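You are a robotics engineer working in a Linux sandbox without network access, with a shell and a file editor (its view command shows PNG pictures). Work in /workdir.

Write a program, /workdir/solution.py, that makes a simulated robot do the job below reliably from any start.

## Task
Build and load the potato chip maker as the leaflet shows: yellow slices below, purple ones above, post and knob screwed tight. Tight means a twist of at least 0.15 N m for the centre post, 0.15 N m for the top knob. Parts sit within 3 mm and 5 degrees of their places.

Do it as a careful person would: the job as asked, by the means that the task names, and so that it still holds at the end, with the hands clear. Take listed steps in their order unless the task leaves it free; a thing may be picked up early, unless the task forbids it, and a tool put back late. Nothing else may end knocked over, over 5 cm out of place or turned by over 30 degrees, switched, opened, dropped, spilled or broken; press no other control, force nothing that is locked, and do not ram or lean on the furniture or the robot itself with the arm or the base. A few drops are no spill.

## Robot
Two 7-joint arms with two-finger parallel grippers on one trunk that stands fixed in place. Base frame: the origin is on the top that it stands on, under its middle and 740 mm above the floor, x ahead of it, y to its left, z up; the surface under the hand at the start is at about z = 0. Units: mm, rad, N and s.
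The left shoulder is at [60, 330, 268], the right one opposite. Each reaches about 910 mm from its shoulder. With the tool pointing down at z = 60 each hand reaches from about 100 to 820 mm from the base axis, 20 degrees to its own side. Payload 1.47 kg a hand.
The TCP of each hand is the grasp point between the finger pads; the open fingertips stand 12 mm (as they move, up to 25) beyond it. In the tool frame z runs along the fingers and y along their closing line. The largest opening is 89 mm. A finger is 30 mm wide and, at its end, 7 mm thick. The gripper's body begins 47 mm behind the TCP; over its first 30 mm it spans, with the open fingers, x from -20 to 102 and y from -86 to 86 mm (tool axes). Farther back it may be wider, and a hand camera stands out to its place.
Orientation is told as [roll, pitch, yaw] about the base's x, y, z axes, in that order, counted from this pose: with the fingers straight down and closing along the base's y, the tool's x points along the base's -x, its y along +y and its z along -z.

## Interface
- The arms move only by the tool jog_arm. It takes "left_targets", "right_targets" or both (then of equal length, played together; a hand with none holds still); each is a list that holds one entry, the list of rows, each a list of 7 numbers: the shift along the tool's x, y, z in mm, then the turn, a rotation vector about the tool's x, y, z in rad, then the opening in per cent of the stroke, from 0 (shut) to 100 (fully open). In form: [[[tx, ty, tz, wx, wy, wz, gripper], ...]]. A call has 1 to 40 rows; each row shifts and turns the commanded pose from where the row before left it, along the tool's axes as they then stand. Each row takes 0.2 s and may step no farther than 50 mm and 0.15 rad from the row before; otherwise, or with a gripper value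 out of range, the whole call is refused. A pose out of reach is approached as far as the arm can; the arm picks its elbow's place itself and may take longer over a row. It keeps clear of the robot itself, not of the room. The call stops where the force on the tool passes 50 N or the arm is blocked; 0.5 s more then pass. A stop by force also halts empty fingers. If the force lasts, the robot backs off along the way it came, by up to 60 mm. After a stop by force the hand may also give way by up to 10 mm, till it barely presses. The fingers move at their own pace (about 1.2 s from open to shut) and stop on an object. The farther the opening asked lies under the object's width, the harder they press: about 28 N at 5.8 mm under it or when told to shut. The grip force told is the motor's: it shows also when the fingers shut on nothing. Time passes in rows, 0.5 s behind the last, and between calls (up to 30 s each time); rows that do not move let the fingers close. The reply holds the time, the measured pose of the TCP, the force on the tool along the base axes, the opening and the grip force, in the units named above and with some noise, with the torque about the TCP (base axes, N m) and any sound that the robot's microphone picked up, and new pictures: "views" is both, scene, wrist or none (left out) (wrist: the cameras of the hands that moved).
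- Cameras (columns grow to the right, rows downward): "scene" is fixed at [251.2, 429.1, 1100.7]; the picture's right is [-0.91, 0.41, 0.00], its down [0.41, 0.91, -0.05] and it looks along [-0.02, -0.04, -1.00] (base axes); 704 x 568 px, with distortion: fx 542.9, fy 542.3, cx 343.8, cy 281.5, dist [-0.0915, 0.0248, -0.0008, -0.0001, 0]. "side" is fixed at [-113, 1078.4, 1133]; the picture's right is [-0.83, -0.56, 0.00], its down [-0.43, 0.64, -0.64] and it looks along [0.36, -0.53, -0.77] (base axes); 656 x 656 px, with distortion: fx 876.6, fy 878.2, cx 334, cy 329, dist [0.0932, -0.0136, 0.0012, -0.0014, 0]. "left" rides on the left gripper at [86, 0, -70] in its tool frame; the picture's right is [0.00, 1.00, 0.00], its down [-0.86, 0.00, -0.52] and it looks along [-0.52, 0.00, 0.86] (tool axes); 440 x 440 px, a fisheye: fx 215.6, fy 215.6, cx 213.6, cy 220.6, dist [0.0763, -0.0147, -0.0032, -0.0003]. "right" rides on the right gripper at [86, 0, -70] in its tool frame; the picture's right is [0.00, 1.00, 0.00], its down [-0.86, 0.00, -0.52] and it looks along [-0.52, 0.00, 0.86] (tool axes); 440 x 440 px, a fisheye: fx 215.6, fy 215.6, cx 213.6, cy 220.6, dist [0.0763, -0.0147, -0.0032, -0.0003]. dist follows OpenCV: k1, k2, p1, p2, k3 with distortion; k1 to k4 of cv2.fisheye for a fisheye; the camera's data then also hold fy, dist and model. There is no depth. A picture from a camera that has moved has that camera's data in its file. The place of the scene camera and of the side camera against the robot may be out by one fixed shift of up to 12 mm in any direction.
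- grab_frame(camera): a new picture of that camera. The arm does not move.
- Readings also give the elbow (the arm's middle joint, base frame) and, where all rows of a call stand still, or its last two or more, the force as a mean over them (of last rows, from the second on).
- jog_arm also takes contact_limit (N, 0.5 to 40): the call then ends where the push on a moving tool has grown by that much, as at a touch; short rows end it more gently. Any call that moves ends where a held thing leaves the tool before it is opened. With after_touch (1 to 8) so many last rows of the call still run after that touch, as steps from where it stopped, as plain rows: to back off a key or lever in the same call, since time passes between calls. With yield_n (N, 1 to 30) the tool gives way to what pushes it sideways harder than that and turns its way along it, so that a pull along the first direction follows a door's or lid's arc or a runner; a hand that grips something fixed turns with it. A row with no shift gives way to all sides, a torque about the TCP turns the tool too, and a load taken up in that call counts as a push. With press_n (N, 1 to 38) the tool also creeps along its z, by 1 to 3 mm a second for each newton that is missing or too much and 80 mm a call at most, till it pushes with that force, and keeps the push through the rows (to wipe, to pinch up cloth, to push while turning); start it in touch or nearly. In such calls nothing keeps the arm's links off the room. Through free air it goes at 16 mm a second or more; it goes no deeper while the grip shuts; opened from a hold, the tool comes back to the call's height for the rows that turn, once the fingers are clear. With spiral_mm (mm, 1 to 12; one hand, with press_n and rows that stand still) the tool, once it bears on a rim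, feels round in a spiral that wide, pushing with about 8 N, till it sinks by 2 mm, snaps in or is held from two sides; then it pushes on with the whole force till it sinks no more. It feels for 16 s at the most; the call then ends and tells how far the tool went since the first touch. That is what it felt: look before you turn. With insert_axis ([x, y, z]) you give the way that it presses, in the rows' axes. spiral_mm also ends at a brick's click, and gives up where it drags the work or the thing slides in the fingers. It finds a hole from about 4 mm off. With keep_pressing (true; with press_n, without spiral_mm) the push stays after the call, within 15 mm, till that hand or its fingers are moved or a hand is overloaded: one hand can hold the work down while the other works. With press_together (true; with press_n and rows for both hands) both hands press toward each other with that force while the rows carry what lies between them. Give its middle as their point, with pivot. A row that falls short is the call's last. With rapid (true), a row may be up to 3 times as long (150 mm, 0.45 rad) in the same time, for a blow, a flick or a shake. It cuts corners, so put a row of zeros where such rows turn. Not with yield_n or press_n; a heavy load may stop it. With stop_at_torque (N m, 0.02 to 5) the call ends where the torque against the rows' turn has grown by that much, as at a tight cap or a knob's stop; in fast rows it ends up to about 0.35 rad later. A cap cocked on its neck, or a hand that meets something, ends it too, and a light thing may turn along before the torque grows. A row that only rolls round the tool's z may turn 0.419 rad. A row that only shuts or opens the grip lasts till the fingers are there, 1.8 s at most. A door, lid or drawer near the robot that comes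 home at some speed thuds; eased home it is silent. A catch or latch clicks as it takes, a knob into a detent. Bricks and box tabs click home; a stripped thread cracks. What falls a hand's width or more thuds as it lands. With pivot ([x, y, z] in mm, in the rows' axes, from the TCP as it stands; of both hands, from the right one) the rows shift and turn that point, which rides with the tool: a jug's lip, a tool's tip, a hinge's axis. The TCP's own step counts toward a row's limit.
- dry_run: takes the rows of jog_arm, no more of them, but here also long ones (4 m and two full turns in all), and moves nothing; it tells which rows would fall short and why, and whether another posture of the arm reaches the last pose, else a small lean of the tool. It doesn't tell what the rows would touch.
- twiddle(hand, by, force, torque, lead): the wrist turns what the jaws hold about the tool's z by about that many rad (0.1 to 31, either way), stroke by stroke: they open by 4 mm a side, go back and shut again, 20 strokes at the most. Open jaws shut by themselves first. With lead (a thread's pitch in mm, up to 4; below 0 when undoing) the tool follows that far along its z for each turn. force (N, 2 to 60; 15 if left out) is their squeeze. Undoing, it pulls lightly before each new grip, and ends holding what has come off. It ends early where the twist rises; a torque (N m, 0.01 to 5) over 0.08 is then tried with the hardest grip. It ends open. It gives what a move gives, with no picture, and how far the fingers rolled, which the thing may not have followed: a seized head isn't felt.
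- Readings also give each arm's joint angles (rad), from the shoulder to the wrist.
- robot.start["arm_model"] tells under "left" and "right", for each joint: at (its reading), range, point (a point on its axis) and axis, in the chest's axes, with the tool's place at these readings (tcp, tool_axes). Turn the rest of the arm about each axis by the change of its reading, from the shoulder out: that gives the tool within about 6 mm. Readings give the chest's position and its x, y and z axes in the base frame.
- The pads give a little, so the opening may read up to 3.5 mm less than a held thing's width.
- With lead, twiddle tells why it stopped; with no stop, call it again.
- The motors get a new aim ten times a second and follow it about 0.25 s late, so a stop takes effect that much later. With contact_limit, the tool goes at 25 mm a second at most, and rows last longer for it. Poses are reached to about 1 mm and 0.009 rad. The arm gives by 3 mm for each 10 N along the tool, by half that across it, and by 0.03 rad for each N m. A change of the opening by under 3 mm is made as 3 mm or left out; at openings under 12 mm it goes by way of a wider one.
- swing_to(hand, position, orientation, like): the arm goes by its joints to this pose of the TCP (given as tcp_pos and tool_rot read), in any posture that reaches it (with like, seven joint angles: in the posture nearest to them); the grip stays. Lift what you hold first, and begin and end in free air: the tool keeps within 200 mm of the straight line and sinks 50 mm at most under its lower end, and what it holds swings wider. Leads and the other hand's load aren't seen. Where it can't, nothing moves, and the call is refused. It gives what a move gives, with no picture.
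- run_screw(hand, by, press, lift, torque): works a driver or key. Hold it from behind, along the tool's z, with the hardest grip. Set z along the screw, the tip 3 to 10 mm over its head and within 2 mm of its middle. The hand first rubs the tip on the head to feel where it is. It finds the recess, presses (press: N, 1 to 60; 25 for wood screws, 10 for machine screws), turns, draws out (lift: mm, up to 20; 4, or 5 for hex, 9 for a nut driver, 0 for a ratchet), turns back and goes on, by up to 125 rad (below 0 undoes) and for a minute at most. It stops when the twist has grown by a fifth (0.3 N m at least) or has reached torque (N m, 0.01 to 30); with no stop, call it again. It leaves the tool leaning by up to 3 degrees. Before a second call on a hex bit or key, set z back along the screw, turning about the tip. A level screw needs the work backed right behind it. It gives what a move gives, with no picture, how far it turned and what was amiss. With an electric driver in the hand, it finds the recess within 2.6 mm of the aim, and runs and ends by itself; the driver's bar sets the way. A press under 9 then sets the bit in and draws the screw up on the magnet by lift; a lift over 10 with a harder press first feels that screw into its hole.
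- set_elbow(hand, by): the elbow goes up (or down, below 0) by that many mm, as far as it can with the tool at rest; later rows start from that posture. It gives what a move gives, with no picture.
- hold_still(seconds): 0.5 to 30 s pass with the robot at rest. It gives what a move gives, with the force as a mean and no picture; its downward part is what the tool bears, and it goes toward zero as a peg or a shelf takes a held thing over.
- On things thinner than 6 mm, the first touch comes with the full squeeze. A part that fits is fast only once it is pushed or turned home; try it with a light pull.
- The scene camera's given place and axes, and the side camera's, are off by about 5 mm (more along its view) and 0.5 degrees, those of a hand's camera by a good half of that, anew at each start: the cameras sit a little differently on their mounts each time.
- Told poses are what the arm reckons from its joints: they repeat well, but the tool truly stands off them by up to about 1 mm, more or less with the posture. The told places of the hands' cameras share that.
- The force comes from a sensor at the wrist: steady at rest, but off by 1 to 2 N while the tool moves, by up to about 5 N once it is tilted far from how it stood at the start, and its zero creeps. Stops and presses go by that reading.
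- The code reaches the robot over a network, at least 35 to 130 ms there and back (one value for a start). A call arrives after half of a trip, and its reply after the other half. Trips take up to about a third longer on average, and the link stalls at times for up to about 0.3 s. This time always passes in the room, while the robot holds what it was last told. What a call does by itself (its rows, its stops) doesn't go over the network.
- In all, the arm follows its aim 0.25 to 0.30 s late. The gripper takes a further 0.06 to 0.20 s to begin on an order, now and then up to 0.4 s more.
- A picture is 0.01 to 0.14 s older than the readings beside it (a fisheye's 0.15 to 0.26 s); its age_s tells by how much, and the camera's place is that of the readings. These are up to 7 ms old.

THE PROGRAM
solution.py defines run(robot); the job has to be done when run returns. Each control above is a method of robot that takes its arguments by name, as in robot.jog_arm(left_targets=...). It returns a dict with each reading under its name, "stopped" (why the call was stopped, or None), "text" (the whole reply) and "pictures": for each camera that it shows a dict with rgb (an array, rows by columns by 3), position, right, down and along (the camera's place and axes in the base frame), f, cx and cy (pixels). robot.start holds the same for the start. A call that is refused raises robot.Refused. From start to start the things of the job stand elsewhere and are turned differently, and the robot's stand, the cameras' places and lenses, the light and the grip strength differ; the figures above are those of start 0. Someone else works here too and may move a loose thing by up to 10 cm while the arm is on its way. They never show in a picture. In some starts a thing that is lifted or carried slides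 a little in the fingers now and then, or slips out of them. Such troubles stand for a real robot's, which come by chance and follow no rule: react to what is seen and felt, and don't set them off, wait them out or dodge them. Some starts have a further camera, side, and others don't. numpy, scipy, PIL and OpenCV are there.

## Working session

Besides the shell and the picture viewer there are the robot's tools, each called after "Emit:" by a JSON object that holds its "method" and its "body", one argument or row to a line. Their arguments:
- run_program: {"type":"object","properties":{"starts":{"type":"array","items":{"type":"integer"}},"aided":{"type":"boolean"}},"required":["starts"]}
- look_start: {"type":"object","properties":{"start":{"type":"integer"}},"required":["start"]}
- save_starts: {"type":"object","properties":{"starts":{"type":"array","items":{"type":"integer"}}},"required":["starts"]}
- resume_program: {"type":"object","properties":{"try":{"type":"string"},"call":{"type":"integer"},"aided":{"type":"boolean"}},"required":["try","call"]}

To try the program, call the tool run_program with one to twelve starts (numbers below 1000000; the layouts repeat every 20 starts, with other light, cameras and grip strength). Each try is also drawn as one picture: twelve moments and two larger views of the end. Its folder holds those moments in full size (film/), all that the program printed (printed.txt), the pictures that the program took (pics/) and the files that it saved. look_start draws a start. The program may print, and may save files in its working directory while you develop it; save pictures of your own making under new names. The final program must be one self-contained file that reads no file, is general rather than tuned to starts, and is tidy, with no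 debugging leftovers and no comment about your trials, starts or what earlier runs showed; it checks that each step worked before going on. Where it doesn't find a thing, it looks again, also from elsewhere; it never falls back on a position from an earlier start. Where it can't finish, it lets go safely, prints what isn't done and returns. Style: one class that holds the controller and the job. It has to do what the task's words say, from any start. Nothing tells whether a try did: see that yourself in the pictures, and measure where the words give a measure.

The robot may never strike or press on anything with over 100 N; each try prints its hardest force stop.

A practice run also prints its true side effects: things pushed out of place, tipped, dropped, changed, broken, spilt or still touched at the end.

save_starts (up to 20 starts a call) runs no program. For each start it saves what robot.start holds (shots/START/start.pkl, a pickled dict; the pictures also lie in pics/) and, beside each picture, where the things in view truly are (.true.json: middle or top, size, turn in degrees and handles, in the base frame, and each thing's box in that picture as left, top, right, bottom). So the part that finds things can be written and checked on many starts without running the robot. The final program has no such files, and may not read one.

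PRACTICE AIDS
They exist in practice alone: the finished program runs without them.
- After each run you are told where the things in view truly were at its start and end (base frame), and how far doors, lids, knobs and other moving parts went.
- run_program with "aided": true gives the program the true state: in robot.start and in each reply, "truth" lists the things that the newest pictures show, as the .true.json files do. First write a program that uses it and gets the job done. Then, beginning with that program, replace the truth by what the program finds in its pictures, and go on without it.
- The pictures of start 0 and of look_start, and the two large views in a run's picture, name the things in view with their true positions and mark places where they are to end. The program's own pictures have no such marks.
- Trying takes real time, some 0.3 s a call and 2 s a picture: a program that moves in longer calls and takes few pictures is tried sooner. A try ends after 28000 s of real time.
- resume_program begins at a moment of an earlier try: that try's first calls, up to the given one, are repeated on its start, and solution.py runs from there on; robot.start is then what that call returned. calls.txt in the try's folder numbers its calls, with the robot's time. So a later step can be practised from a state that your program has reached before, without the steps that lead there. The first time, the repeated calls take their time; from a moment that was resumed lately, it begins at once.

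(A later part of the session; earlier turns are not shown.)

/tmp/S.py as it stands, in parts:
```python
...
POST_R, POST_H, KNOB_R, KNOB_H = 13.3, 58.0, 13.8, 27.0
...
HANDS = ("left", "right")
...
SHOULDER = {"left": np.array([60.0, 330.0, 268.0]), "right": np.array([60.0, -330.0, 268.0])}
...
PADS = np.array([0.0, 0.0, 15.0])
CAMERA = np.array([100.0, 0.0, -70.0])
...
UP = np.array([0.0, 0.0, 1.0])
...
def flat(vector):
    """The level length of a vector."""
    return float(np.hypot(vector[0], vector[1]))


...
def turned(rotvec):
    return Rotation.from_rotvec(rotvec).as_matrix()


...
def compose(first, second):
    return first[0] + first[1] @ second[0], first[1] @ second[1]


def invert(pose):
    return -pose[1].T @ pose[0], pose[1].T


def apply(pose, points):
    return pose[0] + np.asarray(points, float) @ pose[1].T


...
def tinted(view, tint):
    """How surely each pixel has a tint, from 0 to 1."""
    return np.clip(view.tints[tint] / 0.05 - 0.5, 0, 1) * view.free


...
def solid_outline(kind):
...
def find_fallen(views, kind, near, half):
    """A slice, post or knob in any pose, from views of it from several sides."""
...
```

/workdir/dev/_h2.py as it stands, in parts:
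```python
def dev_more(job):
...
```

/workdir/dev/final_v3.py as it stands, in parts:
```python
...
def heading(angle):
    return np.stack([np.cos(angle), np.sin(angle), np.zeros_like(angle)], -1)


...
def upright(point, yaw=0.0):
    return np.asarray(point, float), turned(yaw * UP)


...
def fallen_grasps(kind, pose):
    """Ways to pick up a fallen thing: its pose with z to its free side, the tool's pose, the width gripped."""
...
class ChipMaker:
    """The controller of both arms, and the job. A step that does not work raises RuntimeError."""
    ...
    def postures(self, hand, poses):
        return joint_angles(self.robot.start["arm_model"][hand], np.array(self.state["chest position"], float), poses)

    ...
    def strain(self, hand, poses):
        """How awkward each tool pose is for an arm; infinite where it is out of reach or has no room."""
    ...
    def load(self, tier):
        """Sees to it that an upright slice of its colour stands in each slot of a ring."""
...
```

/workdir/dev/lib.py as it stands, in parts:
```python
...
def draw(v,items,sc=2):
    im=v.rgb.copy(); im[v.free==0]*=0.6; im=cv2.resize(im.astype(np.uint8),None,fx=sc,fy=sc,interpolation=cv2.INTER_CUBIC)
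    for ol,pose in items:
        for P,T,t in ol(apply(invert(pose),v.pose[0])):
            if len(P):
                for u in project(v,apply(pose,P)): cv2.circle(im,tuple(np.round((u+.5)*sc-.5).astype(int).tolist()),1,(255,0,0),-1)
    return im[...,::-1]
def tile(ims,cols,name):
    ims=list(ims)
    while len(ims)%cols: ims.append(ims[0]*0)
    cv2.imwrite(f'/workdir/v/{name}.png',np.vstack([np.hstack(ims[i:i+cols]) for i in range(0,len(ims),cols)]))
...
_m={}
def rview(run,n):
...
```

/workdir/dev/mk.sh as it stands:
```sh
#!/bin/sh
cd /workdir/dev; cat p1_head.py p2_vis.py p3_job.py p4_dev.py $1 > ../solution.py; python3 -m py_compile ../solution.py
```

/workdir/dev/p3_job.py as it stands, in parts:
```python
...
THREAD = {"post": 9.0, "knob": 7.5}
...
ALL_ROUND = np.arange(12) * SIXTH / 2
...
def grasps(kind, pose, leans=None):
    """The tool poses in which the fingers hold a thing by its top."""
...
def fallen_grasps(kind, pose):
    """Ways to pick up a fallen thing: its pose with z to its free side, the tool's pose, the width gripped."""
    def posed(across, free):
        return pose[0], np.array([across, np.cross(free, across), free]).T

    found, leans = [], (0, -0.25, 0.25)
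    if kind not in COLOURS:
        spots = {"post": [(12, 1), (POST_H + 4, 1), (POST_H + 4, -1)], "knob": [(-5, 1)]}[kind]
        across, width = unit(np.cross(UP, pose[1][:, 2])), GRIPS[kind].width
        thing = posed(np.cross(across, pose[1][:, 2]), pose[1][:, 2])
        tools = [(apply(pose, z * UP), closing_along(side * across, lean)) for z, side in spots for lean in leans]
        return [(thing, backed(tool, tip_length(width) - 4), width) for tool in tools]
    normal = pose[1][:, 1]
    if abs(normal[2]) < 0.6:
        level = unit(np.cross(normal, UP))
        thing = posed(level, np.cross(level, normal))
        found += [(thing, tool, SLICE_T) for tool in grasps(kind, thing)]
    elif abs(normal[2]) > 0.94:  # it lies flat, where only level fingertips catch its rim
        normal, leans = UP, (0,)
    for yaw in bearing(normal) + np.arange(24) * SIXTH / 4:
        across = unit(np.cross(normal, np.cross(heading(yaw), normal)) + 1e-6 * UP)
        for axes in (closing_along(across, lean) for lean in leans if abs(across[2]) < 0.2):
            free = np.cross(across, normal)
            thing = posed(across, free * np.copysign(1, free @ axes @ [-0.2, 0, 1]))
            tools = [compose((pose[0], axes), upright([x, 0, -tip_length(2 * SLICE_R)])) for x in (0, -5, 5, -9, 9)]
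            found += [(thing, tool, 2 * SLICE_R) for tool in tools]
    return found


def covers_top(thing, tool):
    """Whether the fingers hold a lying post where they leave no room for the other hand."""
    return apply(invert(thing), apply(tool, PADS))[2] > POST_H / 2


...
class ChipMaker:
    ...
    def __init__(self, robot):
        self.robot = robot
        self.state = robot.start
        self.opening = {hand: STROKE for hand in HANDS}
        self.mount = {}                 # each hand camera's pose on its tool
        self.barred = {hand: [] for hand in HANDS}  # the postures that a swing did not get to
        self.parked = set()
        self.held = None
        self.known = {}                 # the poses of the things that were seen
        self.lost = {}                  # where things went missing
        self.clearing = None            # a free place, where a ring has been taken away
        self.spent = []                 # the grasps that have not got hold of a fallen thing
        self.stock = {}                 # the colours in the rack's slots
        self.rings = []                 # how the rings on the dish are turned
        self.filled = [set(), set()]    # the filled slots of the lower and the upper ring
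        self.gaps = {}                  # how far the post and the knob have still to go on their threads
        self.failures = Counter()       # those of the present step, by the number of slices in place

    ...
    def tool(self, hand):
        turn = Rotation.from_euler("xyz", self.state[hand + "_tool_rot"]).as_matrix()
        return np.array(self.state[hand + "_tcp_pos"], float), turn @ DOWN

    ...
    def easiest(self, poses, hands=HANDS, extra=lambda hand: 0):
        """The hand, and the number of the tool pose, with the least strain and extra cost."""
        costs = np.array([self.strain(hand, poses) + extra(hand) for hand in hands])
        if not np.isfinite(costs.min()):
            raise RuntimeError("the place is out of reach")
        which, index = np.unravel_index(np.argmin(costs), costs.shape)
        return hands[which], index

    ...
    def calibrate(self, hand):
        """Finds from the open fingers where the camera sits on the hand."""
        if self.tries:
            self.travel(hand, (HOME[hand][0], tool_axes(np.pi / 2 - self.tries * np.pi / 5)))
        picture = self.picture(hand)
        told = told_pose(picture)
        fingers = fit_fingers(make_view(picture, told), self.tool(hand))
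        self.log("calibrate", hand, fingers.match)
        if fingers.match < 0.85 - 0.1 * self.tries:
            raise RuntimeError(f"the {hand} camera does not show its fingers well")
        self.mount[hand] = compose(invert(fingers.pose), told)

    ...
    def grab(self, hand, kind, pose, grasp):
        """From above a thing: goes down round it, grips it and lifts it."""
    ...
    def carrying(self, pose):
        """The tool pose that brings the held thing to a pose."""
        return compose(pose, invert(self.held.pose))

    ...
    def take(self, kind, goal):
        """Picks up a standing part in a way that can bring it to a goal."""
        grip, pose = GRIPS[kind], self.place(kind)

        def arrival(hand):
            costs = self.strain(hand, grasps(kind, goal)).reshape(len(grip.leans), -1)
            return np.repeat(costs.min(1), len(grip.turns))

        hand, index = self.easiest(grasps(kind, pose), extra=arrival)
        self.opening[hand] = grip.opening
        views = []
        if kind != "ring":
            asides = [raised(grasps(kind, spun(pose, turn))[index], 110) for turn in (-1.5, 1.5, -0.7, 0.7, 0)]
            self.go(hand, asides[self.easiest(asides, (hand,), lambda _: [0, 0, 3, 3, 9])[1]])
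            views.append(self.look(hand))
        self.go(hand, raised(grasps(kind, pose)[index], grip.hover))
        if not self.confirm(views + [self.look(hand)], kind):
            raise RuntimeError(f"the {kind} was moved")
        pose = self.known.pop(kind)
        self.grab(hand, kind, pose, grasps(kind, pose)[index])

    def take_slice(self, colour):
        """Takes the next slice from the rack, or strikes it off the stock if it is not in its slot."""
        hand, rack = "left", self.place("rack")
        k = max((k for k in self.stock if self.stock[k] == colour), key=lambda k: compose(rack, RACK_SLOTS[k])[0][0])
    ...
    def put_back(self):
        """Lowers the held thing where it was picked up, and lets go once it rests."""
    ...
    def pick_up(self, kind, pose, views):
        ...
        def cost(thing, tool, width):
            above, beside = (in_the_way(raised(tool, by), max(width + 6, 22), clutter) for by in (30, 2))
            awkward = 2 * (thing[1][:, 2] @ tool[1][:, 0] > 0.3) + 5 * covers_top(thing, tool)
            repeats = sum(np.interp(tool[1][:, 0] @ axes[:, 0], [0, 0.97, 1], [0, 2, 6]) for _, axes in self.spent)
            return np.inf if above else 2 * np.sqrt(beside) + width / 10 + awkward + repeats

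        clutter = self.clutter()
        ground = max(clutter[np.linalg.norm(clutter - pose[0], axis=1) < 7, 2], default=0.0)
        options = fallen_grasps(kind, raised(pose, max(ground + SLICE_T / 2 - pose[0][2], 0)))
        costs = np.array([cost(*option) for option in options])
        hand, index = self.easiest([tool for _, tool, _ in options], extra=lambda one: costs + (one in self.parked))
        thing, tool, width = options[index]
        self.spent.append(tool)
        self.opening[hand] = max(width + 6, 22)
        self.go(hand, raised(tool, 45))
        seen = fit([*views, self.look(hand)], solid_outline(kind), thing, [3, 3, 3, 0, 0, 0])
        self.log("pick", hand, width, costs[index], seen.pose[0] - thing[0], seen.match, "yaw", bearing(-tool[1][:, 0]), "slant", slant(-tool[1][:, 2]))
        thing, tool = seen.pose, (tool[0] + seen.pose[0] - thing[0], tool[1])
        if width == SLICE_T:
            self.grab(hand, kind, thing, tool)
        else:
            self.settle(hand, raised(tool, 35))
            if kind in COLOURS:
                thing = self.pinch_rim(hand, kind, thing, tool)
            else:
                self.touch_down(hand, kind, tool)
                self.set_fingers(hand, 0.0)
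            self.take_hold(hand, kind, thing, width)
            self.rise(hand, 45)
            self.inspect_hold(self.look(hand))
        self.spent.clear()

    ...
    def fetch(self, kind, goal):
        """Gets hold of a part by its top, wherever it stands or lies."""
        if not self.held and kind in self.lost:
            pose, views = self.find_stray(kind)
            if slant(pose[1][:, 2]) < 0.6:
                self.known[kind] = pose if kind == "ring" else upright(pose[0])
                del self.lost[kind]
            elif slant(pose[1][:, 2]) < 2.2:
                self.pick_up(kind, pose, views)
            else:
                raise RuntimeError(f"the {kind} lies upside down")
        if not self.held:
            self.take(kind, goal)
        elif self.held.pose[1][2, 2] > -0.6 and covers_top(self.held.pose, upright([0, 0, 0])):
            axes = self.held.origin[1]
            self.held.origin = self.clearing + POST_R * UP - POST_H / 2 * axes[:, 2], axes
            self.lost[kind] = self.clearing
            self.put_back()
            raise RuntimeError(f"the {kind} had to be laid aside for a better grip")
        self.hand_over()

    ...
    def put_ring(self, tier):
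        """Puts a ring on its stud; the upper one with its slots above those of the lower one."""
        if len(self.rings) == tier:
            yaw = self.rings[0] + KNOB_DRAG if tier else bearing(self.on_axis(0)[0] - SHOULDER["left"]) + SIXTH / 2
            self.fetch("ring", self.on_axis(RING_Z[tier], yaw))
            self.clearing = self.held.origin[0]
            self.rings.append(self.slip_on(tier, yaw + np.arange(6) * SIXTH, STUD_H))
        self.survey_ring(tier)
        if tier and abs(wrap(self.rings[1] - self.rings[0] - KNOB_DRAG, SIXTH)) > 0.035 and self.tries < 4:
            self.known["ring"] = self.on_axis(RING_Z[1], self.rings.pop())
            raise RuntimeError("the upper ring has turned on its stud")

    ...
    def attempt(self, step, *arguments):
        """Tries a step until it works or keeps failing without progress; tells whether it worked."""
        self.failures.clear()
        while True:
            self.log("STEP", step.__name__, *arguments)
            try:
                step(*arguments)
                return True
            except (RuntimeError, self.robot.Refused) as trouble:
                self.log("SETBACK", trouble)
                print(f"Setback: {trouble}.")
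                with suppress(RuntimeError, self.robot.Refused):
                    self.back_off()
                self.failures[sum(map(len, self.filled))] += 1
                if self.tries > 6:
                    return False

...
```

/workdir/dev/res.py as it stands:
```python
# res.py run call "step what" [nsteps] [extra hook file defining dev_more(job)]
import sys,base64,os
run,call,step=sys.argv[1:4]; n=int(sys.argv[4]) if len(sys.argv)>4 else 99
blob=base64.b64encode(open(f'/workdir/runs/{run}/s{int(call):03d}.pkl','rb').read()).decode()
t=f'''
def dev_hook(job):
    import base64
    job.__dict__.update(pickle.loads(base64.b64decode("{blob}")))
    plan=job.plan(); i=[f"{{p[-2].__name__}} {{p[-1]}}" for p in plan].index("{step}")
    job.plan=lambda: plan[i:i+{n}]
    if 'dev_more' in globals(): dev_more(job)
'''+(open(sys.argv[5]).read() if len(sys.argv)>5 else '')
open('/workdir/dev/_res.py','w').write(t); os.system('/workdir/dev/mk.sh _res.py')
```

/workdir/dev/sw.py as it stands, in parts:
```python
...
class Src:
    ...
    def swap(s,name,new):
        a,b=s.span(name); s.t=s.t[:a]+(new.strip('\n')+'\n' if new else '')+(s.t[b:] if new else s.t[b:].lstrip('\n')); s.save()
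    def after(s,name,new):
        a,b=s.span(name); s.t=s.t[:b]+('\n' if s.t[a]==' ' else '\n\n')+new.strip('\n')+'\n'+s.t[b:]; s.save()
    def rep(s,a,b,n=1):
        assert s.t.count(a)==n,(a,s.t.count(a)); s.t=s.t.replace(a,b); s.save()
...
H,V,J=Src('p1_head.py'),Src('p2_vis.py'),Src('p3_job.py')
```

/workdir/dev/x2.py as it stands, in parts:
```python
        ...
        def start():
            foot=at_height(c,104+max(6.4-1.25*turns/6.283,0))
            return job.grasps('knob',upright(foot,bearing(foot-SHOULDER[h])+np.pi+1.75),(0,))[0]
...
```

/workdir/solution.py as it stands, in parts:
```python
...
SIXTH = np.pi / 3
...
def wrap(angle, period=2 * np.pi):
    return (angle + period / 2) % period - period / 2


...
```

View /workdir/dev/s507.png

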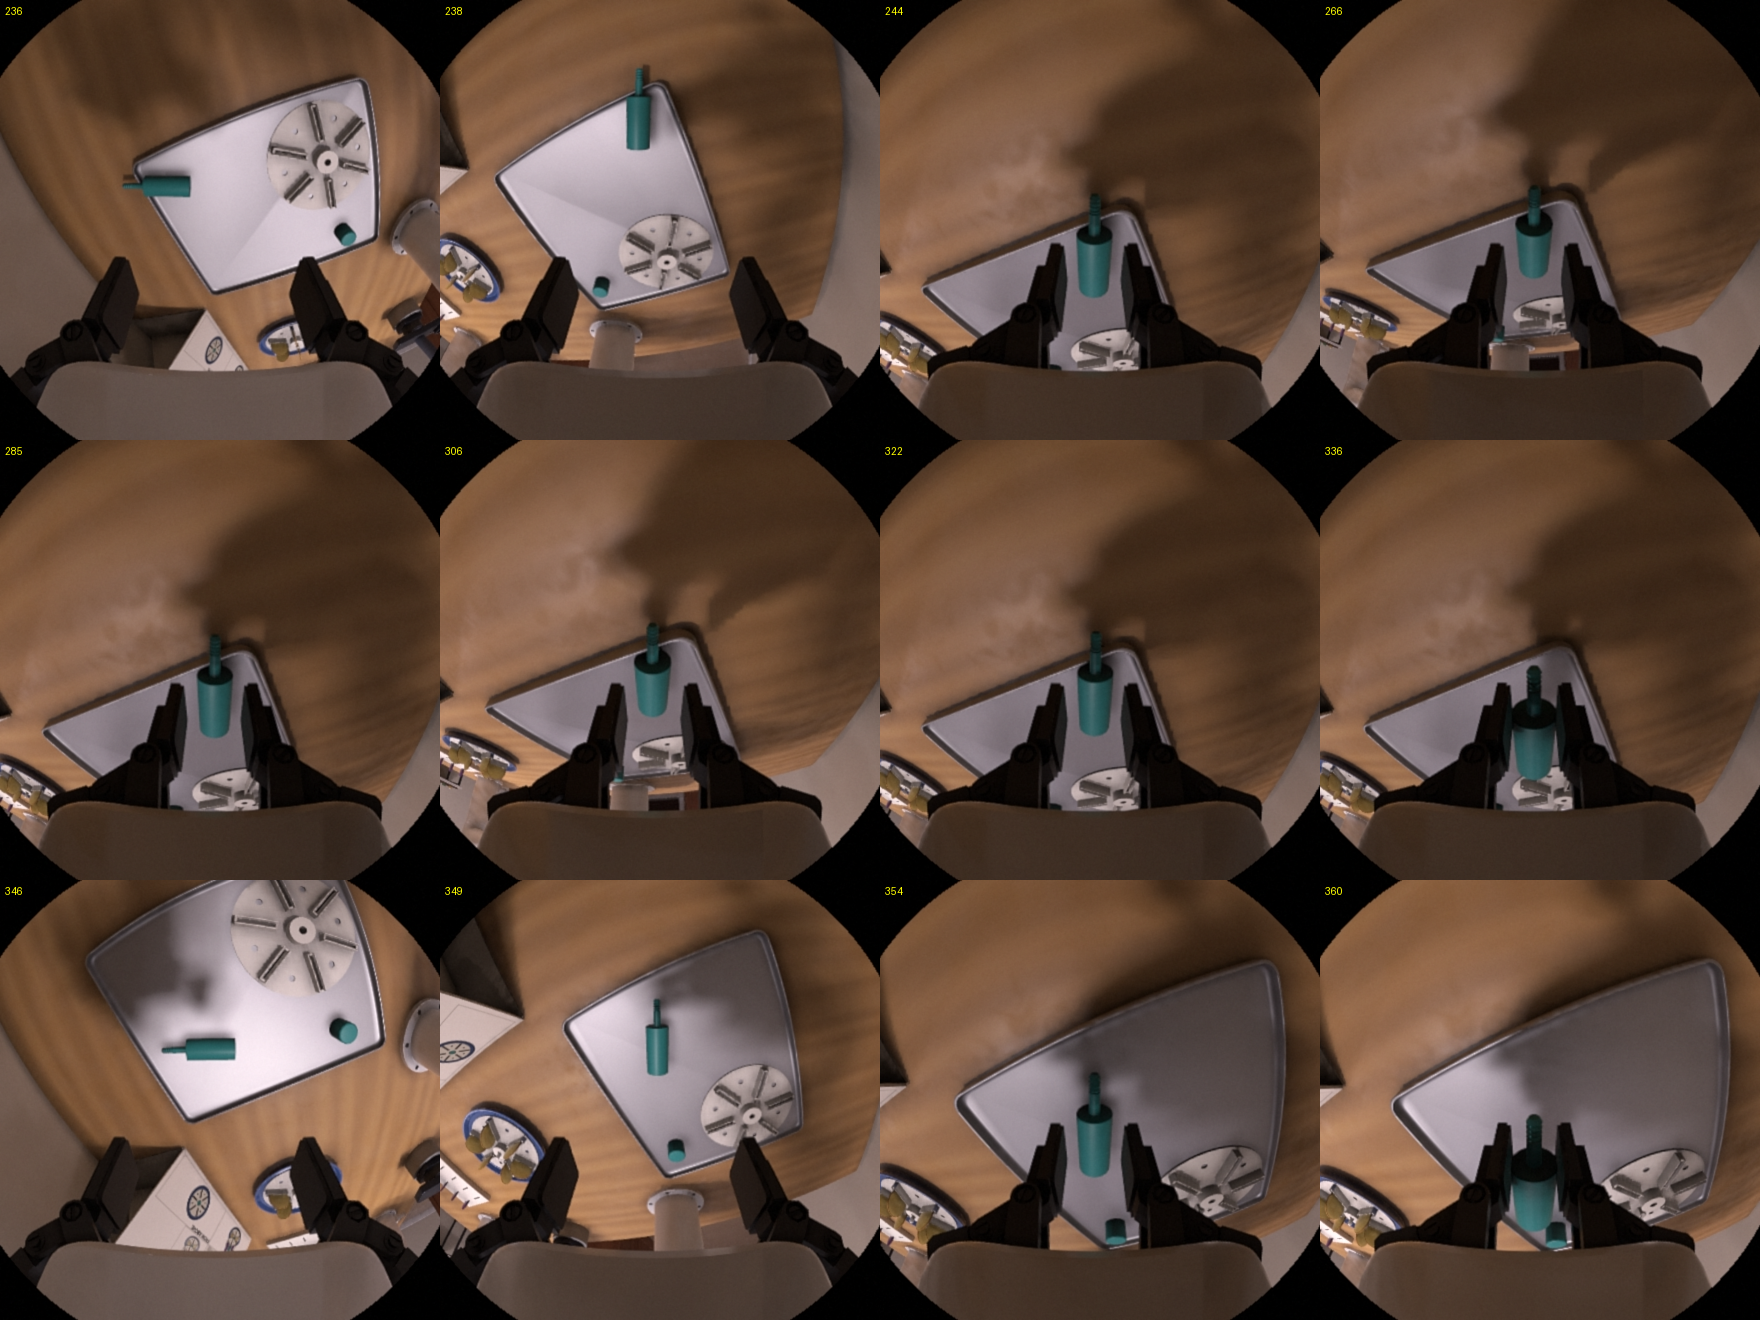

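```bash
cd /workdir; cat dev/_h2.py; cat dev/sw.py; ls shots | head -30 | tr '\n' ' '; python3 - <<'E'
import pickle,numpy as np,importlib.util,sys
sp=importlib.util.spec_from_file_location('s','/workdir/dev/final_v3.py'); s=importlib.util.module_from_spec(sp); sp.loader.exec_module(s)
np.set_printoptions(suppress=True,precision=2,linewidth=200)
st=pickle.load(open('/workdir/shots/7/start.pkl','rb'))
print(st['arm_model']['right']['range'])
from types import SimpleNamespace as N
j=s.ChipMaker(N(start=st)); j.known['dish']=s.upright([338,-75,0])
from scipy.spatial.transform import Rotation as R
for yaw in (-60,-40,-30,-20,-10,0,10,30):
    ax=s.heading(np.radians(yaw)); M=np.array([np.cross([0,0,1],ax),[0,0,1],ax]).T
    pose=(np.array([420,-419,17.])-44*ax,M)
    o=s.fallen_grasps('post',pose); T=[t for _,t,_ in o]
    print(yaw,j.strain('right',T),j.postures('right',T)[:,6])
E
```

```text
def dev_more(job):
    # drops carried things on purpose, to exercise the recovery
    rng=np.random.default_rng(int(job.robot.start['right_tcp_pos'][2]*10)+SEED)
    orig=job.travel; count=Counter()
    def travel(hand,goal):
        h=job.held
        if h and h.hand==hand and h.kind in DROP and count[h.kind]<DROP[h.kind] and job.tool(hand)[0][2]<130 and job.opening[hand]==0 and h.pose[1][2,2]<-.6 and not job.tries:
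            count[h.kind]+=1
            s=job.tool(hand); f=rng.uniform(0,1)**2*FAR; z=rng.uniform(120,200) if f<.1 else 200
            job.move(hand,(at_height(s[0],max(z,s[0][2])),s[1]))
            to=(at_height(s[0]+f*(goal[0]-s[0]),z),s[1]@turned(f*turn_between(s[1],goal[1])*.5))
            st=job.steps(hand,to,15.); d=np.array(st[-1])
            rows=[[*map(float,x),0.] for x in st]+[[*map(float,d*.5),(h.width+12)/.888]]*3
            job.log('DROP',h.kind,f,to[0]); job.state=job.robot.jog_arm(**{hand+'_targets':[rows[-40:]]})
            job.set_fingers(hand,0.)
        orig(hand,goal)
    job.travel=travel
    of=job.find_stray
    def find_stray(kind,**k):
        p,v=of(kind,**k)
        T=[t for t in job.state.get('truth') or [] if kind in t['name']]
        if T: t=min(T,key=lambda t:np.linalg.norm(t['centre']-p[0])); job.log('stray truth',t['centre'],t['tilt'],t['yaw'],t['foot_top_z'])
        return p,v
    job.find_stray=find_stray
DROP={"yellow":2,"purple":2}; SEED=23; FAR=0.5; dev_hook=dev_more
import re
class Src:
    def __init__(s,f): s.f='/workdir/dev/'+f; s.t=open(s.f).read()
    def span(s,name):
        m=re.search(r'^    def %s\(.*?(?=\n    def |\n    # ---|\n\ndef run)'%name,s.t,re.S|re.M) or re.search(r'^def %s\(.*?(?=\n\n\S|\Z)'%name,s.t,re.S|re.M)
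        return m.start(),m.end()
    def swap(s,name,new):
        a,b=s.span(name); s.t=s.t[:a]+(new.strip('\n')+'\n' if new else '')+(s.t[b:] if new else s.t[b:].lstrip('\n')); s.save()
    def after(s,name,new):
        a,b=s.span(name); s.t=s.t[:b]+('\n' if s.t[a]==' ' else '\n\n')+new.strip('\n')+'\n'+s.t[b:]; s.save()
    def rep(s,a,b,n=1):
        assert s.t.count(a)==n,(a,s.t.count(a)); s.t=s.t.replace(a,b); s.save()
    def save(s): open(s.f,'w').write(s.t)
H,V,J=Src('p1_head.py'),Src('p2_vis.py'),Src('p3_job.py')
0 1 10 11 12 13 14 15 16 17 18 19 2 3 4 412 5 6 7 8 9 [[-3.05433, 3.05433], [-2.02458, 2.05949], [-3.05433, 3.05433], [-0.05236, 3.15905], [-3.05433, 3.05433], [-1.65806, 3.10669], [-3.05433, 3.05433]]
-60 [1.03 2.01 2.83 1.12 2.1  2.89 0.12 1.55 1.9 ] [-2.27 -1.6  -2.58 -2.37 -1.74 -2.63  0.77  0.51  1.41]
-40 [1.4   inf 3.1  1.46  inf  inf 0.04 1.52  inf] [-2.64 -2.01 -2.83 -2.71 -2.16 -2.85  0.44  0.29  0.98]
-30 [1.61  inf  inf  inf  inf  inf 0.01 1.51  inf] [-2.83 -2.32 -2.95 -2.87 -2.46 -2.96  0.27  0.18  0.68]
-20 [inf inf inf inf inf inf 0.  1.5 inf] [-3.02 -2.77 -3.07 -3.04 -2.85 -3.07  0.1   0.07  0.29]
-10 [inf inf inf inf inf inf 0.  1.5 inf] [ 3.07  2.9   3.09  3.08  2.95  3.1  -0.06 -0.04 -0.19]
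0 [ inf  inf  inf  inf  inf  inf 0.01 1.5   inf] [ 2.88  2.4   2.97  2.91  2.54  2.99 -0.23 -0.15 -0.61]
10 [1.44  inf  inf 1.51  inf  inf 0.03 1.51  inf] [ 2.69  2.07  2.85  2.74  2.22  2.88 -0.4  -0.26 -0.92]
30 [1.07 2.04 2.86 1.16 2.13 2.91 0.11 1.55 1.87] [ 2.31  1.64  2.61  2.41  1.78  2.66 -0.73 -0.48 -1.36]
```

```bash
cd /workdir/dev; cp p3_job.py p3_v8.bak; cat > ed7.py <<'E'
from sw import *
J.rep('''        spots = {"post": [(12, 1), (POST_H + 4, 1), (POST_H + 4, -1)], "knob": [(-5, 1)]}[kind]
''','''        spots = itertools.product({"post": (12, POST_H - 2), "knob": (-5, KNOB_H + 5)}[kind], (1, -1))
''')
J.swap('covers_top','''
def blocks_top(kind, hold):
    """Whether fingers or camera leave the other hand no room at the top of a part with this pose on the tool."""
    sideways = kind in THREAD and hold[1][2, 2] > -0.6
    return sideways and apply(invert(hold), [PADS, CAMERA])[:, 2].max() > 22
''')
J.rep('''            awkward = 2 * (thing[1][:, 2] @ tool[1][:, 0] > 0.3) + 5 * covers_top(thing, tool)
            repeats = sum(np.interp(tool[1][:, 0] @ axes[:, 0], [0, 0.97, 1], [0, 2, 6]) for _, axes in self.spent)
''','''            awkward = 2 * (thing[1][:, 2] @ tool[1][:, 0] > 0.3)
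            repeats = sum(np.interp(tool[1][:, 0] @ axes[:, 0], [0, 0.97, 1], [0, 2, 6])
                          for position, axes in self.spent if flat(position - tool[0]) < 30)
''')
J.rep('''        hand, index = self.easiest([tool for _, tool, _ in options], extra=lambda one: costs + (one in self.parked))
''','''        blocking = np.array([blocks_top(kind, compose(invert(tool), thing)) for thing, tool, _ in options])
        detours = {one: (one in self.parked) + blocking * flat(self.clearing - SHOULDER[one]) / 70 for one in HANDS}
        hand, index = self.easiest([tool for _, tool, _ in options], extra=lambda one: costs + detours[one])
''')
J.rep('''        elif self.held.pose[1][2, 2] > -0.6 and covers_top(self.held.pose, upright([0, 0, 0])):
            axes = self.held.origin[1]
            self.held.origin = self.clearing + POST_R * UP - POST_H / 2 * axes[:, 2], axes
            self.lost[kind] = self.clearing
            self.put_back()
''','''        elif blocks_top(kind, self.held.pose):
            self.lay_aside()
''')
J.after('pinch_rim','''
    def lay_aside(self):
        """Lays the held part down in the clear, turned so that it can be taken by its foot."""
        held, lying = self.held, (np.array([-POST_H / 2, 0, POST_R]), turned([0, np.pi / 2, 0]))
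        poses = [compose(upright(self.clearing, yaw), lying) for yaw in ALL_ROUND]
        later = self.strain(held.hand, [fallen_grasps(held.kind, pose)[0][1] for pose in poses])
        held.origin = poses[self.easiest([self.carrying(pose) for pose in poses], (held.hand,), lambda _: later)[1]]
        self.lost[held.kind] = self.clearing
        self.put_back()
''')
J.rep('''            self.clearing = self.held.origin[0]
''','')
J.rep('''        self.grab(hand, kind, pose, grasps(kind, pose)[index])

    def take_slice''','''        self.grab(hand, kind, pose, grasps(kind, pose)[index])
        if self.clearing is None:
            self.clearing = pose[0]

    def take_slice''')
J.rep("# a free place, where a ring has been taken away","# a free place, where the first ring has been taken away")
J.rep("if self.tries > 6:","if self.tries > 8:")
J.rep("if fingers.match < 0.85 - 0.1 * self.tries:","if fingers.match < max(0.85 - 0.1 * self.tries, 0.3):")
E
python3 ed7.py; cat _k2.py; grep -n "clearing\|blocks_top\|covers_top" p3_job.py; cat ../runs/057*/log.txt | head -5; ls ../runs | tail -20 | tr '\n' ' '
```

```text
def dev_hook(job):
    # only the rigid parts; in every second start they sit lower in the fingers than believed
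    rng=np.random.default_rng(int(abs(job.robot.start['right_tcp_pos'][2])*10))
    old=job.grab; on=rng.uniform()<SHARE
    def grab(hand,kind,pose,grasp):
        s=on*rng.uniform(.35,1)*{'ring':4.5,'post':13,'knob':9}.get(kind,0)
        job.log('SLID',kind,s); old(hand,kind,raised(pose,s),raised(grasp,s))
    job.grab=grab
    plan=job.plan(); job.plan=lambda:[p for p in plan if p[1].__name__!='load']
    def straddle(hand,kind,yaw):
        if kind=='knob':
            job.plan_done=True; raise KeyboardInterrupt
        return st(hand,kind,yaw)
    st=job.straddle
SHARE=0.75
73:def blocks_top(kind, hold):
101:        self.clearing = None            # a free place, where the first ring has been taken away
481:        if self.clearing is None:
482:            self.clearing = pose[0]
584:        blocking = np.array([blocks_top(kind, compose(invert(tool), thing)) for thing, tool, _ in options])
585:        detours = {one: (one in self.parked) + blocking * flat(self.clearing - SHOULDER[one]) / 70 for one in HANDS}
639:        poses = [compose(upright(self.clearing, yaw), lying) for yaw in ALL_ROUND]
642:        self.lost[held.kind] = self.clearing
685:        elif blocks_top(kind, self.held.pose):
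[0 0] STEP calibrate left
[1 0.8] calibrate left 1.0
[1 0.8] STEP calibrate right
[2 1.8] calibrate right 1.0
[2 1.8] STEP put_ring 0
053_start412 054_start412 055_start412 056_start412 057_start401 057_start402 057_start405 057_start406 057_start412 057_start417 058_start500 058_start501 058_start502 058_start503 058_start504 058_start505 058_start506 058_start507 058_start508 058_start509 
```

```bash
cd /workdir/dev; sed '$d' _h2.py > _h3.py; cat >> _h3.py <<'E'
DROP={"post":1,"knob":1}; SEED=31; FAR=0.9
def dev_hook(job):
    dev_more(job)
    plan=job.plan(); job.plan=lambda:[p for p in plan if p[1].__name__!='load']
E
./mk.sh
```

```text
(no output)
```

Emit:
{"method": "run_program", "body": {
  "starts": [507],
  "aided": true
}}

```text
start 507: the program ran to its end; ended at 975 s after 607 calls; force stops 0; side effects: none; picture: runs/059_start507/film.png
truly, at the start (base frame, mm): drip dish middle [338.0, -75.0, 21.0], turned -14.0 degrees; slotted ring middle [259.0, -514.0, 13.0], turned -85.0 degrees; yellow potato slice middle [215.0, 209.0, 28.0], turned -83.0 degrees; yellow potato slice middle [259.0, 215.0, 28.0], turned -83.0 degrees; yellow potato slice middle [302.0, 220.0, 28.0], turned -83.0 degrees; yellow potato slice middle [346.0, 225.0, 28.0], turned -83.0 degrees; yellow potato slice middle [390.0, 231.0, 28.0], turned -83.0 degrees; yellow potato slice middle [433.0, 236.0, 28.0], turned -83.0 degrees; slotted ring middle [401.0, -412.0, 13.0], turned -85.0 degrees; purple potato slice middle [205.0, 288.0, 28.0], turned -83.0 degrees; purple potato slice middle [249.0, 294.0, 28.0], turned -83.0 degrees; purple potato slice middle [292.0, 299.0, 28.0], turned -83.0 degrees; purple potato slice middle [336.0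, 305.0, 28.0], turned -83.0 degrees; purple potato slice middle [380.0, 310.0, 28.0], turned -83.0 degrees; purple potato slice middle [423.0, 316.0, 28.0], turned -83.0 degrees; centre post middle [427.0, -540.0, 49.0], turned 95.0 degrees
truly, at the end (base frame, mm): drip dish middle [339.0, -76.0, 21.0], turned -14.0 degrees; slotted ring middle [339.0, -75.0, 19.0], turned 36.0 degrees; yellow potato slice middle [345.0, -127.0, 35.0], turned -83.0 degrees; yellow potato slice middle [384.0, -96.0, 35.0], turned -24.0 degrees; yellow potato slice middle [298.0, -105.0, 35.0], turned 36.0 degrees; yellow potato slice middle [379.0, -47.0, 35.0], turned 36.0 degrees; yellow potato slice middle [294.0, -55.0, 35.0], turned -24.0 degrees; yellow potato slice middle [334.0, -24.0, 35.0], turned -84.0 degrees; slotted ring middle [339.0, -75.0, 95.0], turned -25.0 degrees; purple potato slice middle [343.0, -127.0, 111.0], turned 95.0 degrees; purple potato slice middle [384.0, -96.0, 111.0], turned -25.0 degrees; purple potato slice middle [297.0, -105.0, 111.0], turned 36.0 degrees; purple potato slice middle [379.0, -48.0, 111.0], turned 35.0 degrees; purple potato slice middle [293.0, -53.0, 111.0], turned -25.0 degrees; purple potato slice middle [335.0, -24.0, 111.0], turned -85.0 degrees; centre post middle [339.0, -76.0, 72.0], turned 146.0 degrees
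```

```bash
cd /workdir/dev; grep STEP ../runs/059_start507/log.txt; cat > _e.py <<'E'
def dev_more(job):
    job.parked={'left'}; job.known.pop('post',None); job.lost['post']=job.tool('right')[0]; job.opening['right']=10.
    job.rings[0]+=wrap(np.radians(-25)-job.rings[0],SIXTH)
E
n=$(grep "STEP screw_on post" ../runs/059_start507/log.txt | head -1 | sed 's/^\[\([0-9]*\) .*/\1/'); python3 res.py 059_start507 $n "screw_on post" 2 _e.py; tail -12 ../solution.py | cut -c1-150
```

```text
[0 0] STEP calibrate left
[1 0.8] STEP calibrate right
[2 1.8] STEP put_ring 0
[46 73.9] STEP load 0
[174 263.1] STEP screw_on post
[288 458.3] STEP load 0
[292 464.4] STEP put_ring 1
[327 523.9] STEP screw_on knob
[475 782.8] STEP load 1
[604 969.1] STEP put_back
[604 969.1] STEP park left
[607 974.9] STEP park right
    except Exception: traceback.print_exc(file=spy.f); print('CRASH', traceback.format_exc()[-300:])
    print('cpu', round(time.process_time()), file=spy.f)

def dev_hook(job):
    import base64
    job.__dict__.update(pickle.loads(base64.b64decode("gASVqAUAAAAAAAB9lCiMB29wZW5pbmeUfZQojARsZWZ0lEdAVjMzMzMzM4wFcmlnaHSUR0BWMzMzMzMzdYwFbW91bnSUfZQ
    plan=job.plan(); i=[f"{p[-2].__name__} {p[-1]}" for p in plan].index("screw_on post")
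    job.plan=lambda: plan[i:i+2]
    if 'dev_more' in globals(): dev_more(job)
def dev_more(job):
    job.parked={'left'}; job.known.pop('post',None); job.lost['post']=job.tool('right')[0]; job.opening['right']=10.
    job.rings[0]+=wrap(np.radians(-25)-job.rings[0],SIXTH)
```

Emit:
{"method": "resume_program", "body": {
  "try": "058_start507",
  "call": 198,
  "aided": true
}}

```text
start 507: the program ran to its end; ended at 653 s after 201 calls; force stops 0; side effects: none; picture: runs/060_start507/film.png
truly, at the start (base frame, mm): drip dish middle [338.0, -75.0, 21.0], turned -14.0 degrees; slotted ring middle [259.0, -514.0, 13.0], turned -85.0 degrees; yellow potato slice middle [215.0, 209.0, 28.0], turned -83.0 degrees; yellow potato slice middle [259.0, 215.0, 28.0], turned -83.0 degrees; yellow potato slice middle [302.0, 220.0, 28.0], turned -83.0 degrees; yellow potato slice middle [346.0, 225.0, 28.0], turned -83.0 degrees; yellow potato slice middle [390.0, 231.0, 28.0], turned -83.0 degrees; yellow potato slice middle [433.0, 236.0, 28.0], turned -83.0 degrees; slotted ring middle [401.0, -412.0, 13.0], turned -85.0 degrees; purple potato slice middle [205.0, 288.0, 28.0], turned -83.0 degrees; purple potato slice middle [249.0, 294.0, 28.0], turned -83.0 degrees; purple potato slice middle [292.0, 299.0, 28.0], turned -83.0 degrees; purple potato slice middle [336.0, 305.0, 28.0], turned -83.0 degrees; purple potato slice middle [380.0, 310.0, 28.0], turned -83.0 degrees; purple potato slice middle [423.0, 316.0, 28.0], turned -83.0 degrees; centre post middle [427.0, -540.0, 49.0], turned 95.0 degrees
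truly, at the end (base frame, mm): drip dish middle [338.0, -75.0, 21.0], turned -14.0 degrees; slotted ring middle [259.0, -514.0, 13.0], turned -85.0 degrees; yellow potato slice middle [383.0, -95.0, 35.0], turned -25.0 degrees; yellow potato slice middle [342.0, -123.0, 35.0], turned -85.0 degrees; yellow potato slice middle [379.0, -47.0, 35.0], turned 34.0 degrees; yellow potato slice middle [297.0, -104.0, 35.0], turned 35.0 degrees; yellow potato slice middle [334.0, -24.0, 35.0], turned -85.0 degrees; yellow potato slice middle [293.0, -53.0, 35.0], turned -25.0 degrees; slotted ring middle [339.0, -75.0, 19.0], turned -25.0 degrees; purple potato slice middle [205.0, 289.0, 28.0], turned -83.0 degrees; purple potato slice middle [249.0, 294.0, 28.0], turned -83.0 degrees; purple potato slice middle [292.0, 299.0, 28.0], turned -83.0 degrees; purple potato slice middle [336.0, 305.0, 28.0], turned -83.0 degrees; purple potato slice middle [380.0, 310.0, 28.0], turned -83.0 degrees; purple potato slice middle [423.0, 316.0, 28.0], turned -83.0 degrees; centre post middle [254.0, -529.0, 35.0], turned -29.0 degrees
Setback: the fingers met something on their way round the post.
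Setback: the post had to be laid aside for a better grip.
Setback: the post is not where it was.
Setback: the post is nowhere to be seen.
Setback: the post is not where it was.
Setback: the post is nowhere to be seen.
Setback: the post is not where it was.
Setback: the post is nowhere to be seen.
Setback: the post is not where it was.
Not done: screwing the centre post tight, checking the yellow slices.
```

```bash
cd /workdir/runs/060_start507; head -70 log.txt | cut -c1-260; ls c*.pkl | head -40 | tr '\n' ' '
```

```text
[0 0] STEP screw_on post
[6 320.3] stray post [ 400.  -539.9    0. ] [(array([ 435.8, -532.4,   13.7]), 91, 1.0, np.float32(0.88)), (array([ 227.3, -380.2,   -4.9]), 11, 1.0, np.float32(0.51))]
[9 327.2] pick right 26.6 4.66 [-0.3  -0.09  0.73] 0.81 yaw 2.79 slant 0.0
[18 337.0]   jog_arm {'stopped': "stopped in row 6 (right hand): the force on the tool changed by as much as was asked"}
[18 337.0] pick down 9.2 [-0.34  0.12 -4.2 ] [0.1, -0.2, 0.2]
[18 337.0] SETBACK the fingers met something on their way round the post
[19 338.4] STEP screw_on post
[26 350.5] stray post [ 400.  -532.4    0. ] [(array([ 435.9, -532.7,   13.7]), 90, 1.0, np.float32(0.89)), (array([ 460.9, -541.8,   13.4]), 89, 1.0, np.float32(0.51)), (array([ 229. , -382.3,   -2.8]), 7, 1.0, np.float32(0.48))]
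[29 357.0] pick right 26.6 4.66 [ 0.01 -0.09  0.37] 0.85 yaw 2.79 slant 0.0
[36 366.7] pick down 0.76 [0.22 0.25 4.24] [0.0, -0.3, -0.2]
[37 368.4] width 26.7 27.4 [0.0, -0.2, -0.2]
[39 370.6] in hand post [-1.  -0.3 -4.7] [0.1 0.5 0. ] 0.65 0.8
[43 380.8]   jog_arm {'stopped': "stopped in row 23 (right hand): the force on the tool changed by as much as was asked"}
[44 382.0]   jog_arm {'stopped': "stopped in row 3 (right hand): the force on the tool changed by as much as was asked"}
[44 382.0] lower 20.75 0.0 [ -0.66  -0.53 -20.75]
[46 385.2] SETBACK the post had to be laid aside for a better grip
[47 386.7] STEP screw_on post
[54 396.9] stray post [ 260.   -514.32    0.  ] [(array([ 256.7, -518.2,  -15.4]), 18, 1.0, np.float32(0.6)), (array([ 232.5, -382.4,   -4.3]), 4, 1.0, np.float32(0.5))]
[61 410.3] confirm post [ 257.1 -522.7  -16.5] 0.0 1.0 0.2
[61 410.3] again post []
[61 410.3] SETBACK the post is not where it was
[62 411.8] STEP screw_on post
[67 419.6] search ring [(array([ 260.1, -515.3,    2.8]), 1.0, 0.84)]
[82 444.5] SETBACK the post is nowhere to be seen
[82 444.5] STEP screw_on post
[93 465.1] stray post [ 330.  -523.7    0. ] [(array([ 230.2, -381.5,   -4.4]), 9, 1.0, np.float32(0.5))]
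[99 478.9] stray post [ 260.   -381.47    0.  ] [(array([ 232.5, -385.1,  -29.7]), 1, 1.0, np.float32(0.67))]
[106 489.2] confirm post [ 233.6 -385.3  -27.5] 0.0 1.0 0.46
[106 489.2] again post []
[106 489.2] SETBACK the post is not where it was
[107 490.7] STEP screw_on post
[127 522.8] SETBACK the post is nowhere to be seen
[127 522.8] STEP screw_on post
[138 543.4] stray post [ 330.  -523.7    0. ] [(array([ 230. , -381.9,   -4.5]), 8, 0.94, np.float32(0.51))]
[144 557.8] stray post [ 260.   -381.86    0.  ] [(array([ 232.2, -386. ,  -29.8]), 1, 1.0, np.float32(0.67))]
[151 568.0] confirm post [ 233.5 -385.2  -27.5] 0.0 1.0 0.44
[151 568.0] again post []
[151 568.0] SETBACK the post is not where it was
[152 569.5] STEP screw_on post
[172 600.4] SETBACK the post is nowhere to be seen
[172 600.4] STEP screw_on post
[183 619.7] stray post [ 330.  -523.7    0. ] [(array([ 229. , -380.9,   -6.8]), 10, 1.0, np.float32(0.49))]
[189 634.0] stray post [ 260.   -380.92    0.  ] [(array([ 231.8, -386.4,  -30.8]), 2, 1.0, np.float32(0.67))]
[196 644.5] confirm post [ 233.6 -385.3  -27.6] 0.0 1.0 0.47
[196 644.5] again post []
[196 644.5] SETBACK the post is not where it was
[197 646.0] STEP put_back
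[197 646.0] STEP park left
[197 646.0] STEP park right
cpu 23
c002.pkl c004.pkl c006.pkl c009.pkl c022.pkl c024.pkl c026.pkl c029.pkl c039.pkl c050.pkl c052.pkl c054.pkl c057.pkl c061.pkl c065.pkl c067.pkl c069.pkl c071.pkl c073.pkl c080.pkl c082.pkl c089.pkl c091.pkl c093.pkl c095.pkl c097.pkl c099.pkl c102.pkl c106.pkl c110.pkl c112.pkl c114.pkl c116.pkl c118.pkl c125.pkl c127.pkl c134.pkl c136.pkl c138.pkl c140.pkl 
```

```bash
cd /workdir/dev; cat lib.py | head -40; cat stray.py | head -50
```

```text
import pickle,json,glob,time
exec(open('/workdir/dev/p1_head.py').read()+open('/workdir/dev/p2_vis.py').read())
CAM0 = (np.array([86.0, 0.0, -70.0]),
          Rotation.from_matrix([[0, -0.8557, -0.5174], [1, 0, 0], [0, -0.5174, 0.8557]]).as_matrix())
np.set_printoptions(suppress=True,precision=2,linewidth=220)
def calib(pic):
    told=told_pose(pic); tool=compose(told,invert(CAM0)); f=fit_fingers(make_view(pic,told),tool)
    return compose(invert(f.pose),told),f.match
def hview(pic,mount,width):
    tool=compose(told_pose(pic),invert(CAM0)); v=make_view(pic,compose(tool,mount)); hide_hand(v,tool,width); v.tool=tool; return v
def pk(f):
    d=pickle.load(open(f,'rb')); h,p=list(d['pictures'].items())[0]; return p,d['last'].get(h+'_width'),d
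def truth(s):
    T={}
    for f in glob.glob(f'/workdir/shots/{s}/pics/*.true.json'):
        for t in json.load(open(f))['things']: T[(t['name'],tuple(t['centre']))]=t
    return list(T.values())
def draw(v,items,sc=2):
    im=v.rgb.copy(); im[v.free==0]*=0.6; im=cv2.resize(im.astype(np.uint8),None,fx=sc,fy=sc,interpolation=cv2.INTER_CUBIC)
    for ol,pose in items:
        for P,T,t in ol(apply(invert(pose),v.pose[0])):
            if len(P):
                for u in project(v,apply(pose,P)): cv2.circle(im,tuple(np.round((u+.5)*sc-.5).astype(int).tolist()),1,(255,0,0),-1)
    return im[...,::-1]
def tile(ims,cols,name):
    ims=list(ims)
    while len(ims)%cols: ims.append(ims[0]*0)
    cv2.imwrite(f'/workdir/v/{name}.png',np.vstack([np.hstack(ims[i:i+cols]) for i in range(0,len(ims),cols)]))
def load(run,n):
    d=pickle.load(open(f'/workdir/runs/{run}/c{n:03d}.pkl','rb'))
    for p in d['pictures'].values(): p['rgb']=cv2.imdecode(p['rgb'],1)
    return d
def toolof(d,h): return np.array(d[h+'_tcp_pos'],float),Rotation.from_euler('xyz',d[h+'_tool_rot']).as_matrix()@DOWN
_m={}
def rview(run,n):
    d=load(run,n); h=list(d['pictures'])[0]
    if (run,h) not in _m:
        for f in sorted(glob.glob(f'/workdir/runs/{run}/c*.pkl')):
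            c=load(run,int(f[-7:-4]))
            if h in c['pictures']: break
from lib import *
import sys
for run,after,name in (('010_start115',380,'purple'),('010_start17',15,'ring'),('010_start42',36,'yellow'),('010_start42',316,'purple')):
    print(run,name); seen=set()
    for f in sorted(glob.glob(f'/workdir/runs/{run}/c*.pkl')):
        n=int(f[-7:-4])
        if n<after: continue
        d=pickle.load(open(f,'rb'))
        for t in d.get('truth') or []:
            if name in t['name'] and (t.get('tilt',0)>15 or name=='ring' and n<30):
                key=tuple(np.round(np.array(t['centre'])/5))
                if key not in seen: seen.add(key); print('  ',n,t)
```

```bash
cd /workdir/dev; sed -n 40,60p lib.py; cat > t40.py <<'E'
from lib import *
import lib
st=pickle.load(open('/workdir/runs/059_start507/s174.pkl','rb'))
lib._m[('060_start507','right')]=st['mount']['right']
vs=[rview('060_start507',n) for n in (50,52,54)]
d=load('060_start507',52); print([t for t in d['truth'] if 'post' in t['name']])
F=find_fallen(vs,'post',np.array([260,-514.,0]),190)
for f in F: print(f.pose[0],f.pose[1][:,2],f.match)
tile([draw(v,[(solid_outline('post'),f.pose) for f in F],1) for v in vs]+[np.dstack([tinted(v,'teal')*255]*3).astype(np.uint8) for v in vs],3,'a')
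print(st['known'].keys())
E
python3 t40.py
```

```text
            if h in c['pictures']: break
        p=c['pictures'][h]; told=told_pose(p); _m[run,h]=compose(invert(fit_fingers(make_view(p,told),toolof(c,h)).pose),told)
    t=toolof(d,h); v=make_view(d['pictures'][h],compose(t,_m[run,h])); hide_hand(v,t,d[h+'_width']); v.tool=t; v.d=d; v.hand=h
    return v
def tr(v,name): return [t for t in v.d['truth'] if name in t['name']]
def crop(v,point,items,r=35,sc=7):
    u=project(v,point); im=draw(v,items,sc); im=cv2.copyMakeBorder(im,*[r*sc+2000]*4,0); x,y=np.clip((u*sc).astype(int),-2000,5000)+2000
    return im[y:y+2*r*sc,x:x+2*r*sc]
[{'name': 'centre post', 'centre': [254.0, -529.0, 35.0], 'size': [27.0, 27.0, 89.0], 'yaw': -29.0, 'tilt': 91, 'foot_top_z': [16.0, 55.0]}]
[ 275.82 -490.22   33.45] [-0.49 -0.87 -0.02] 0.8758011
[ 256.68 -518.27  -15.11] [-0.1  -0.29  0.95] 0.6053839
[ 232.51 -382.43   -4.22] [ 0.03 -0.07  1.  ] 0.4994358
dict_keys(['post', 'knob', 'dish', 'rack'])
```

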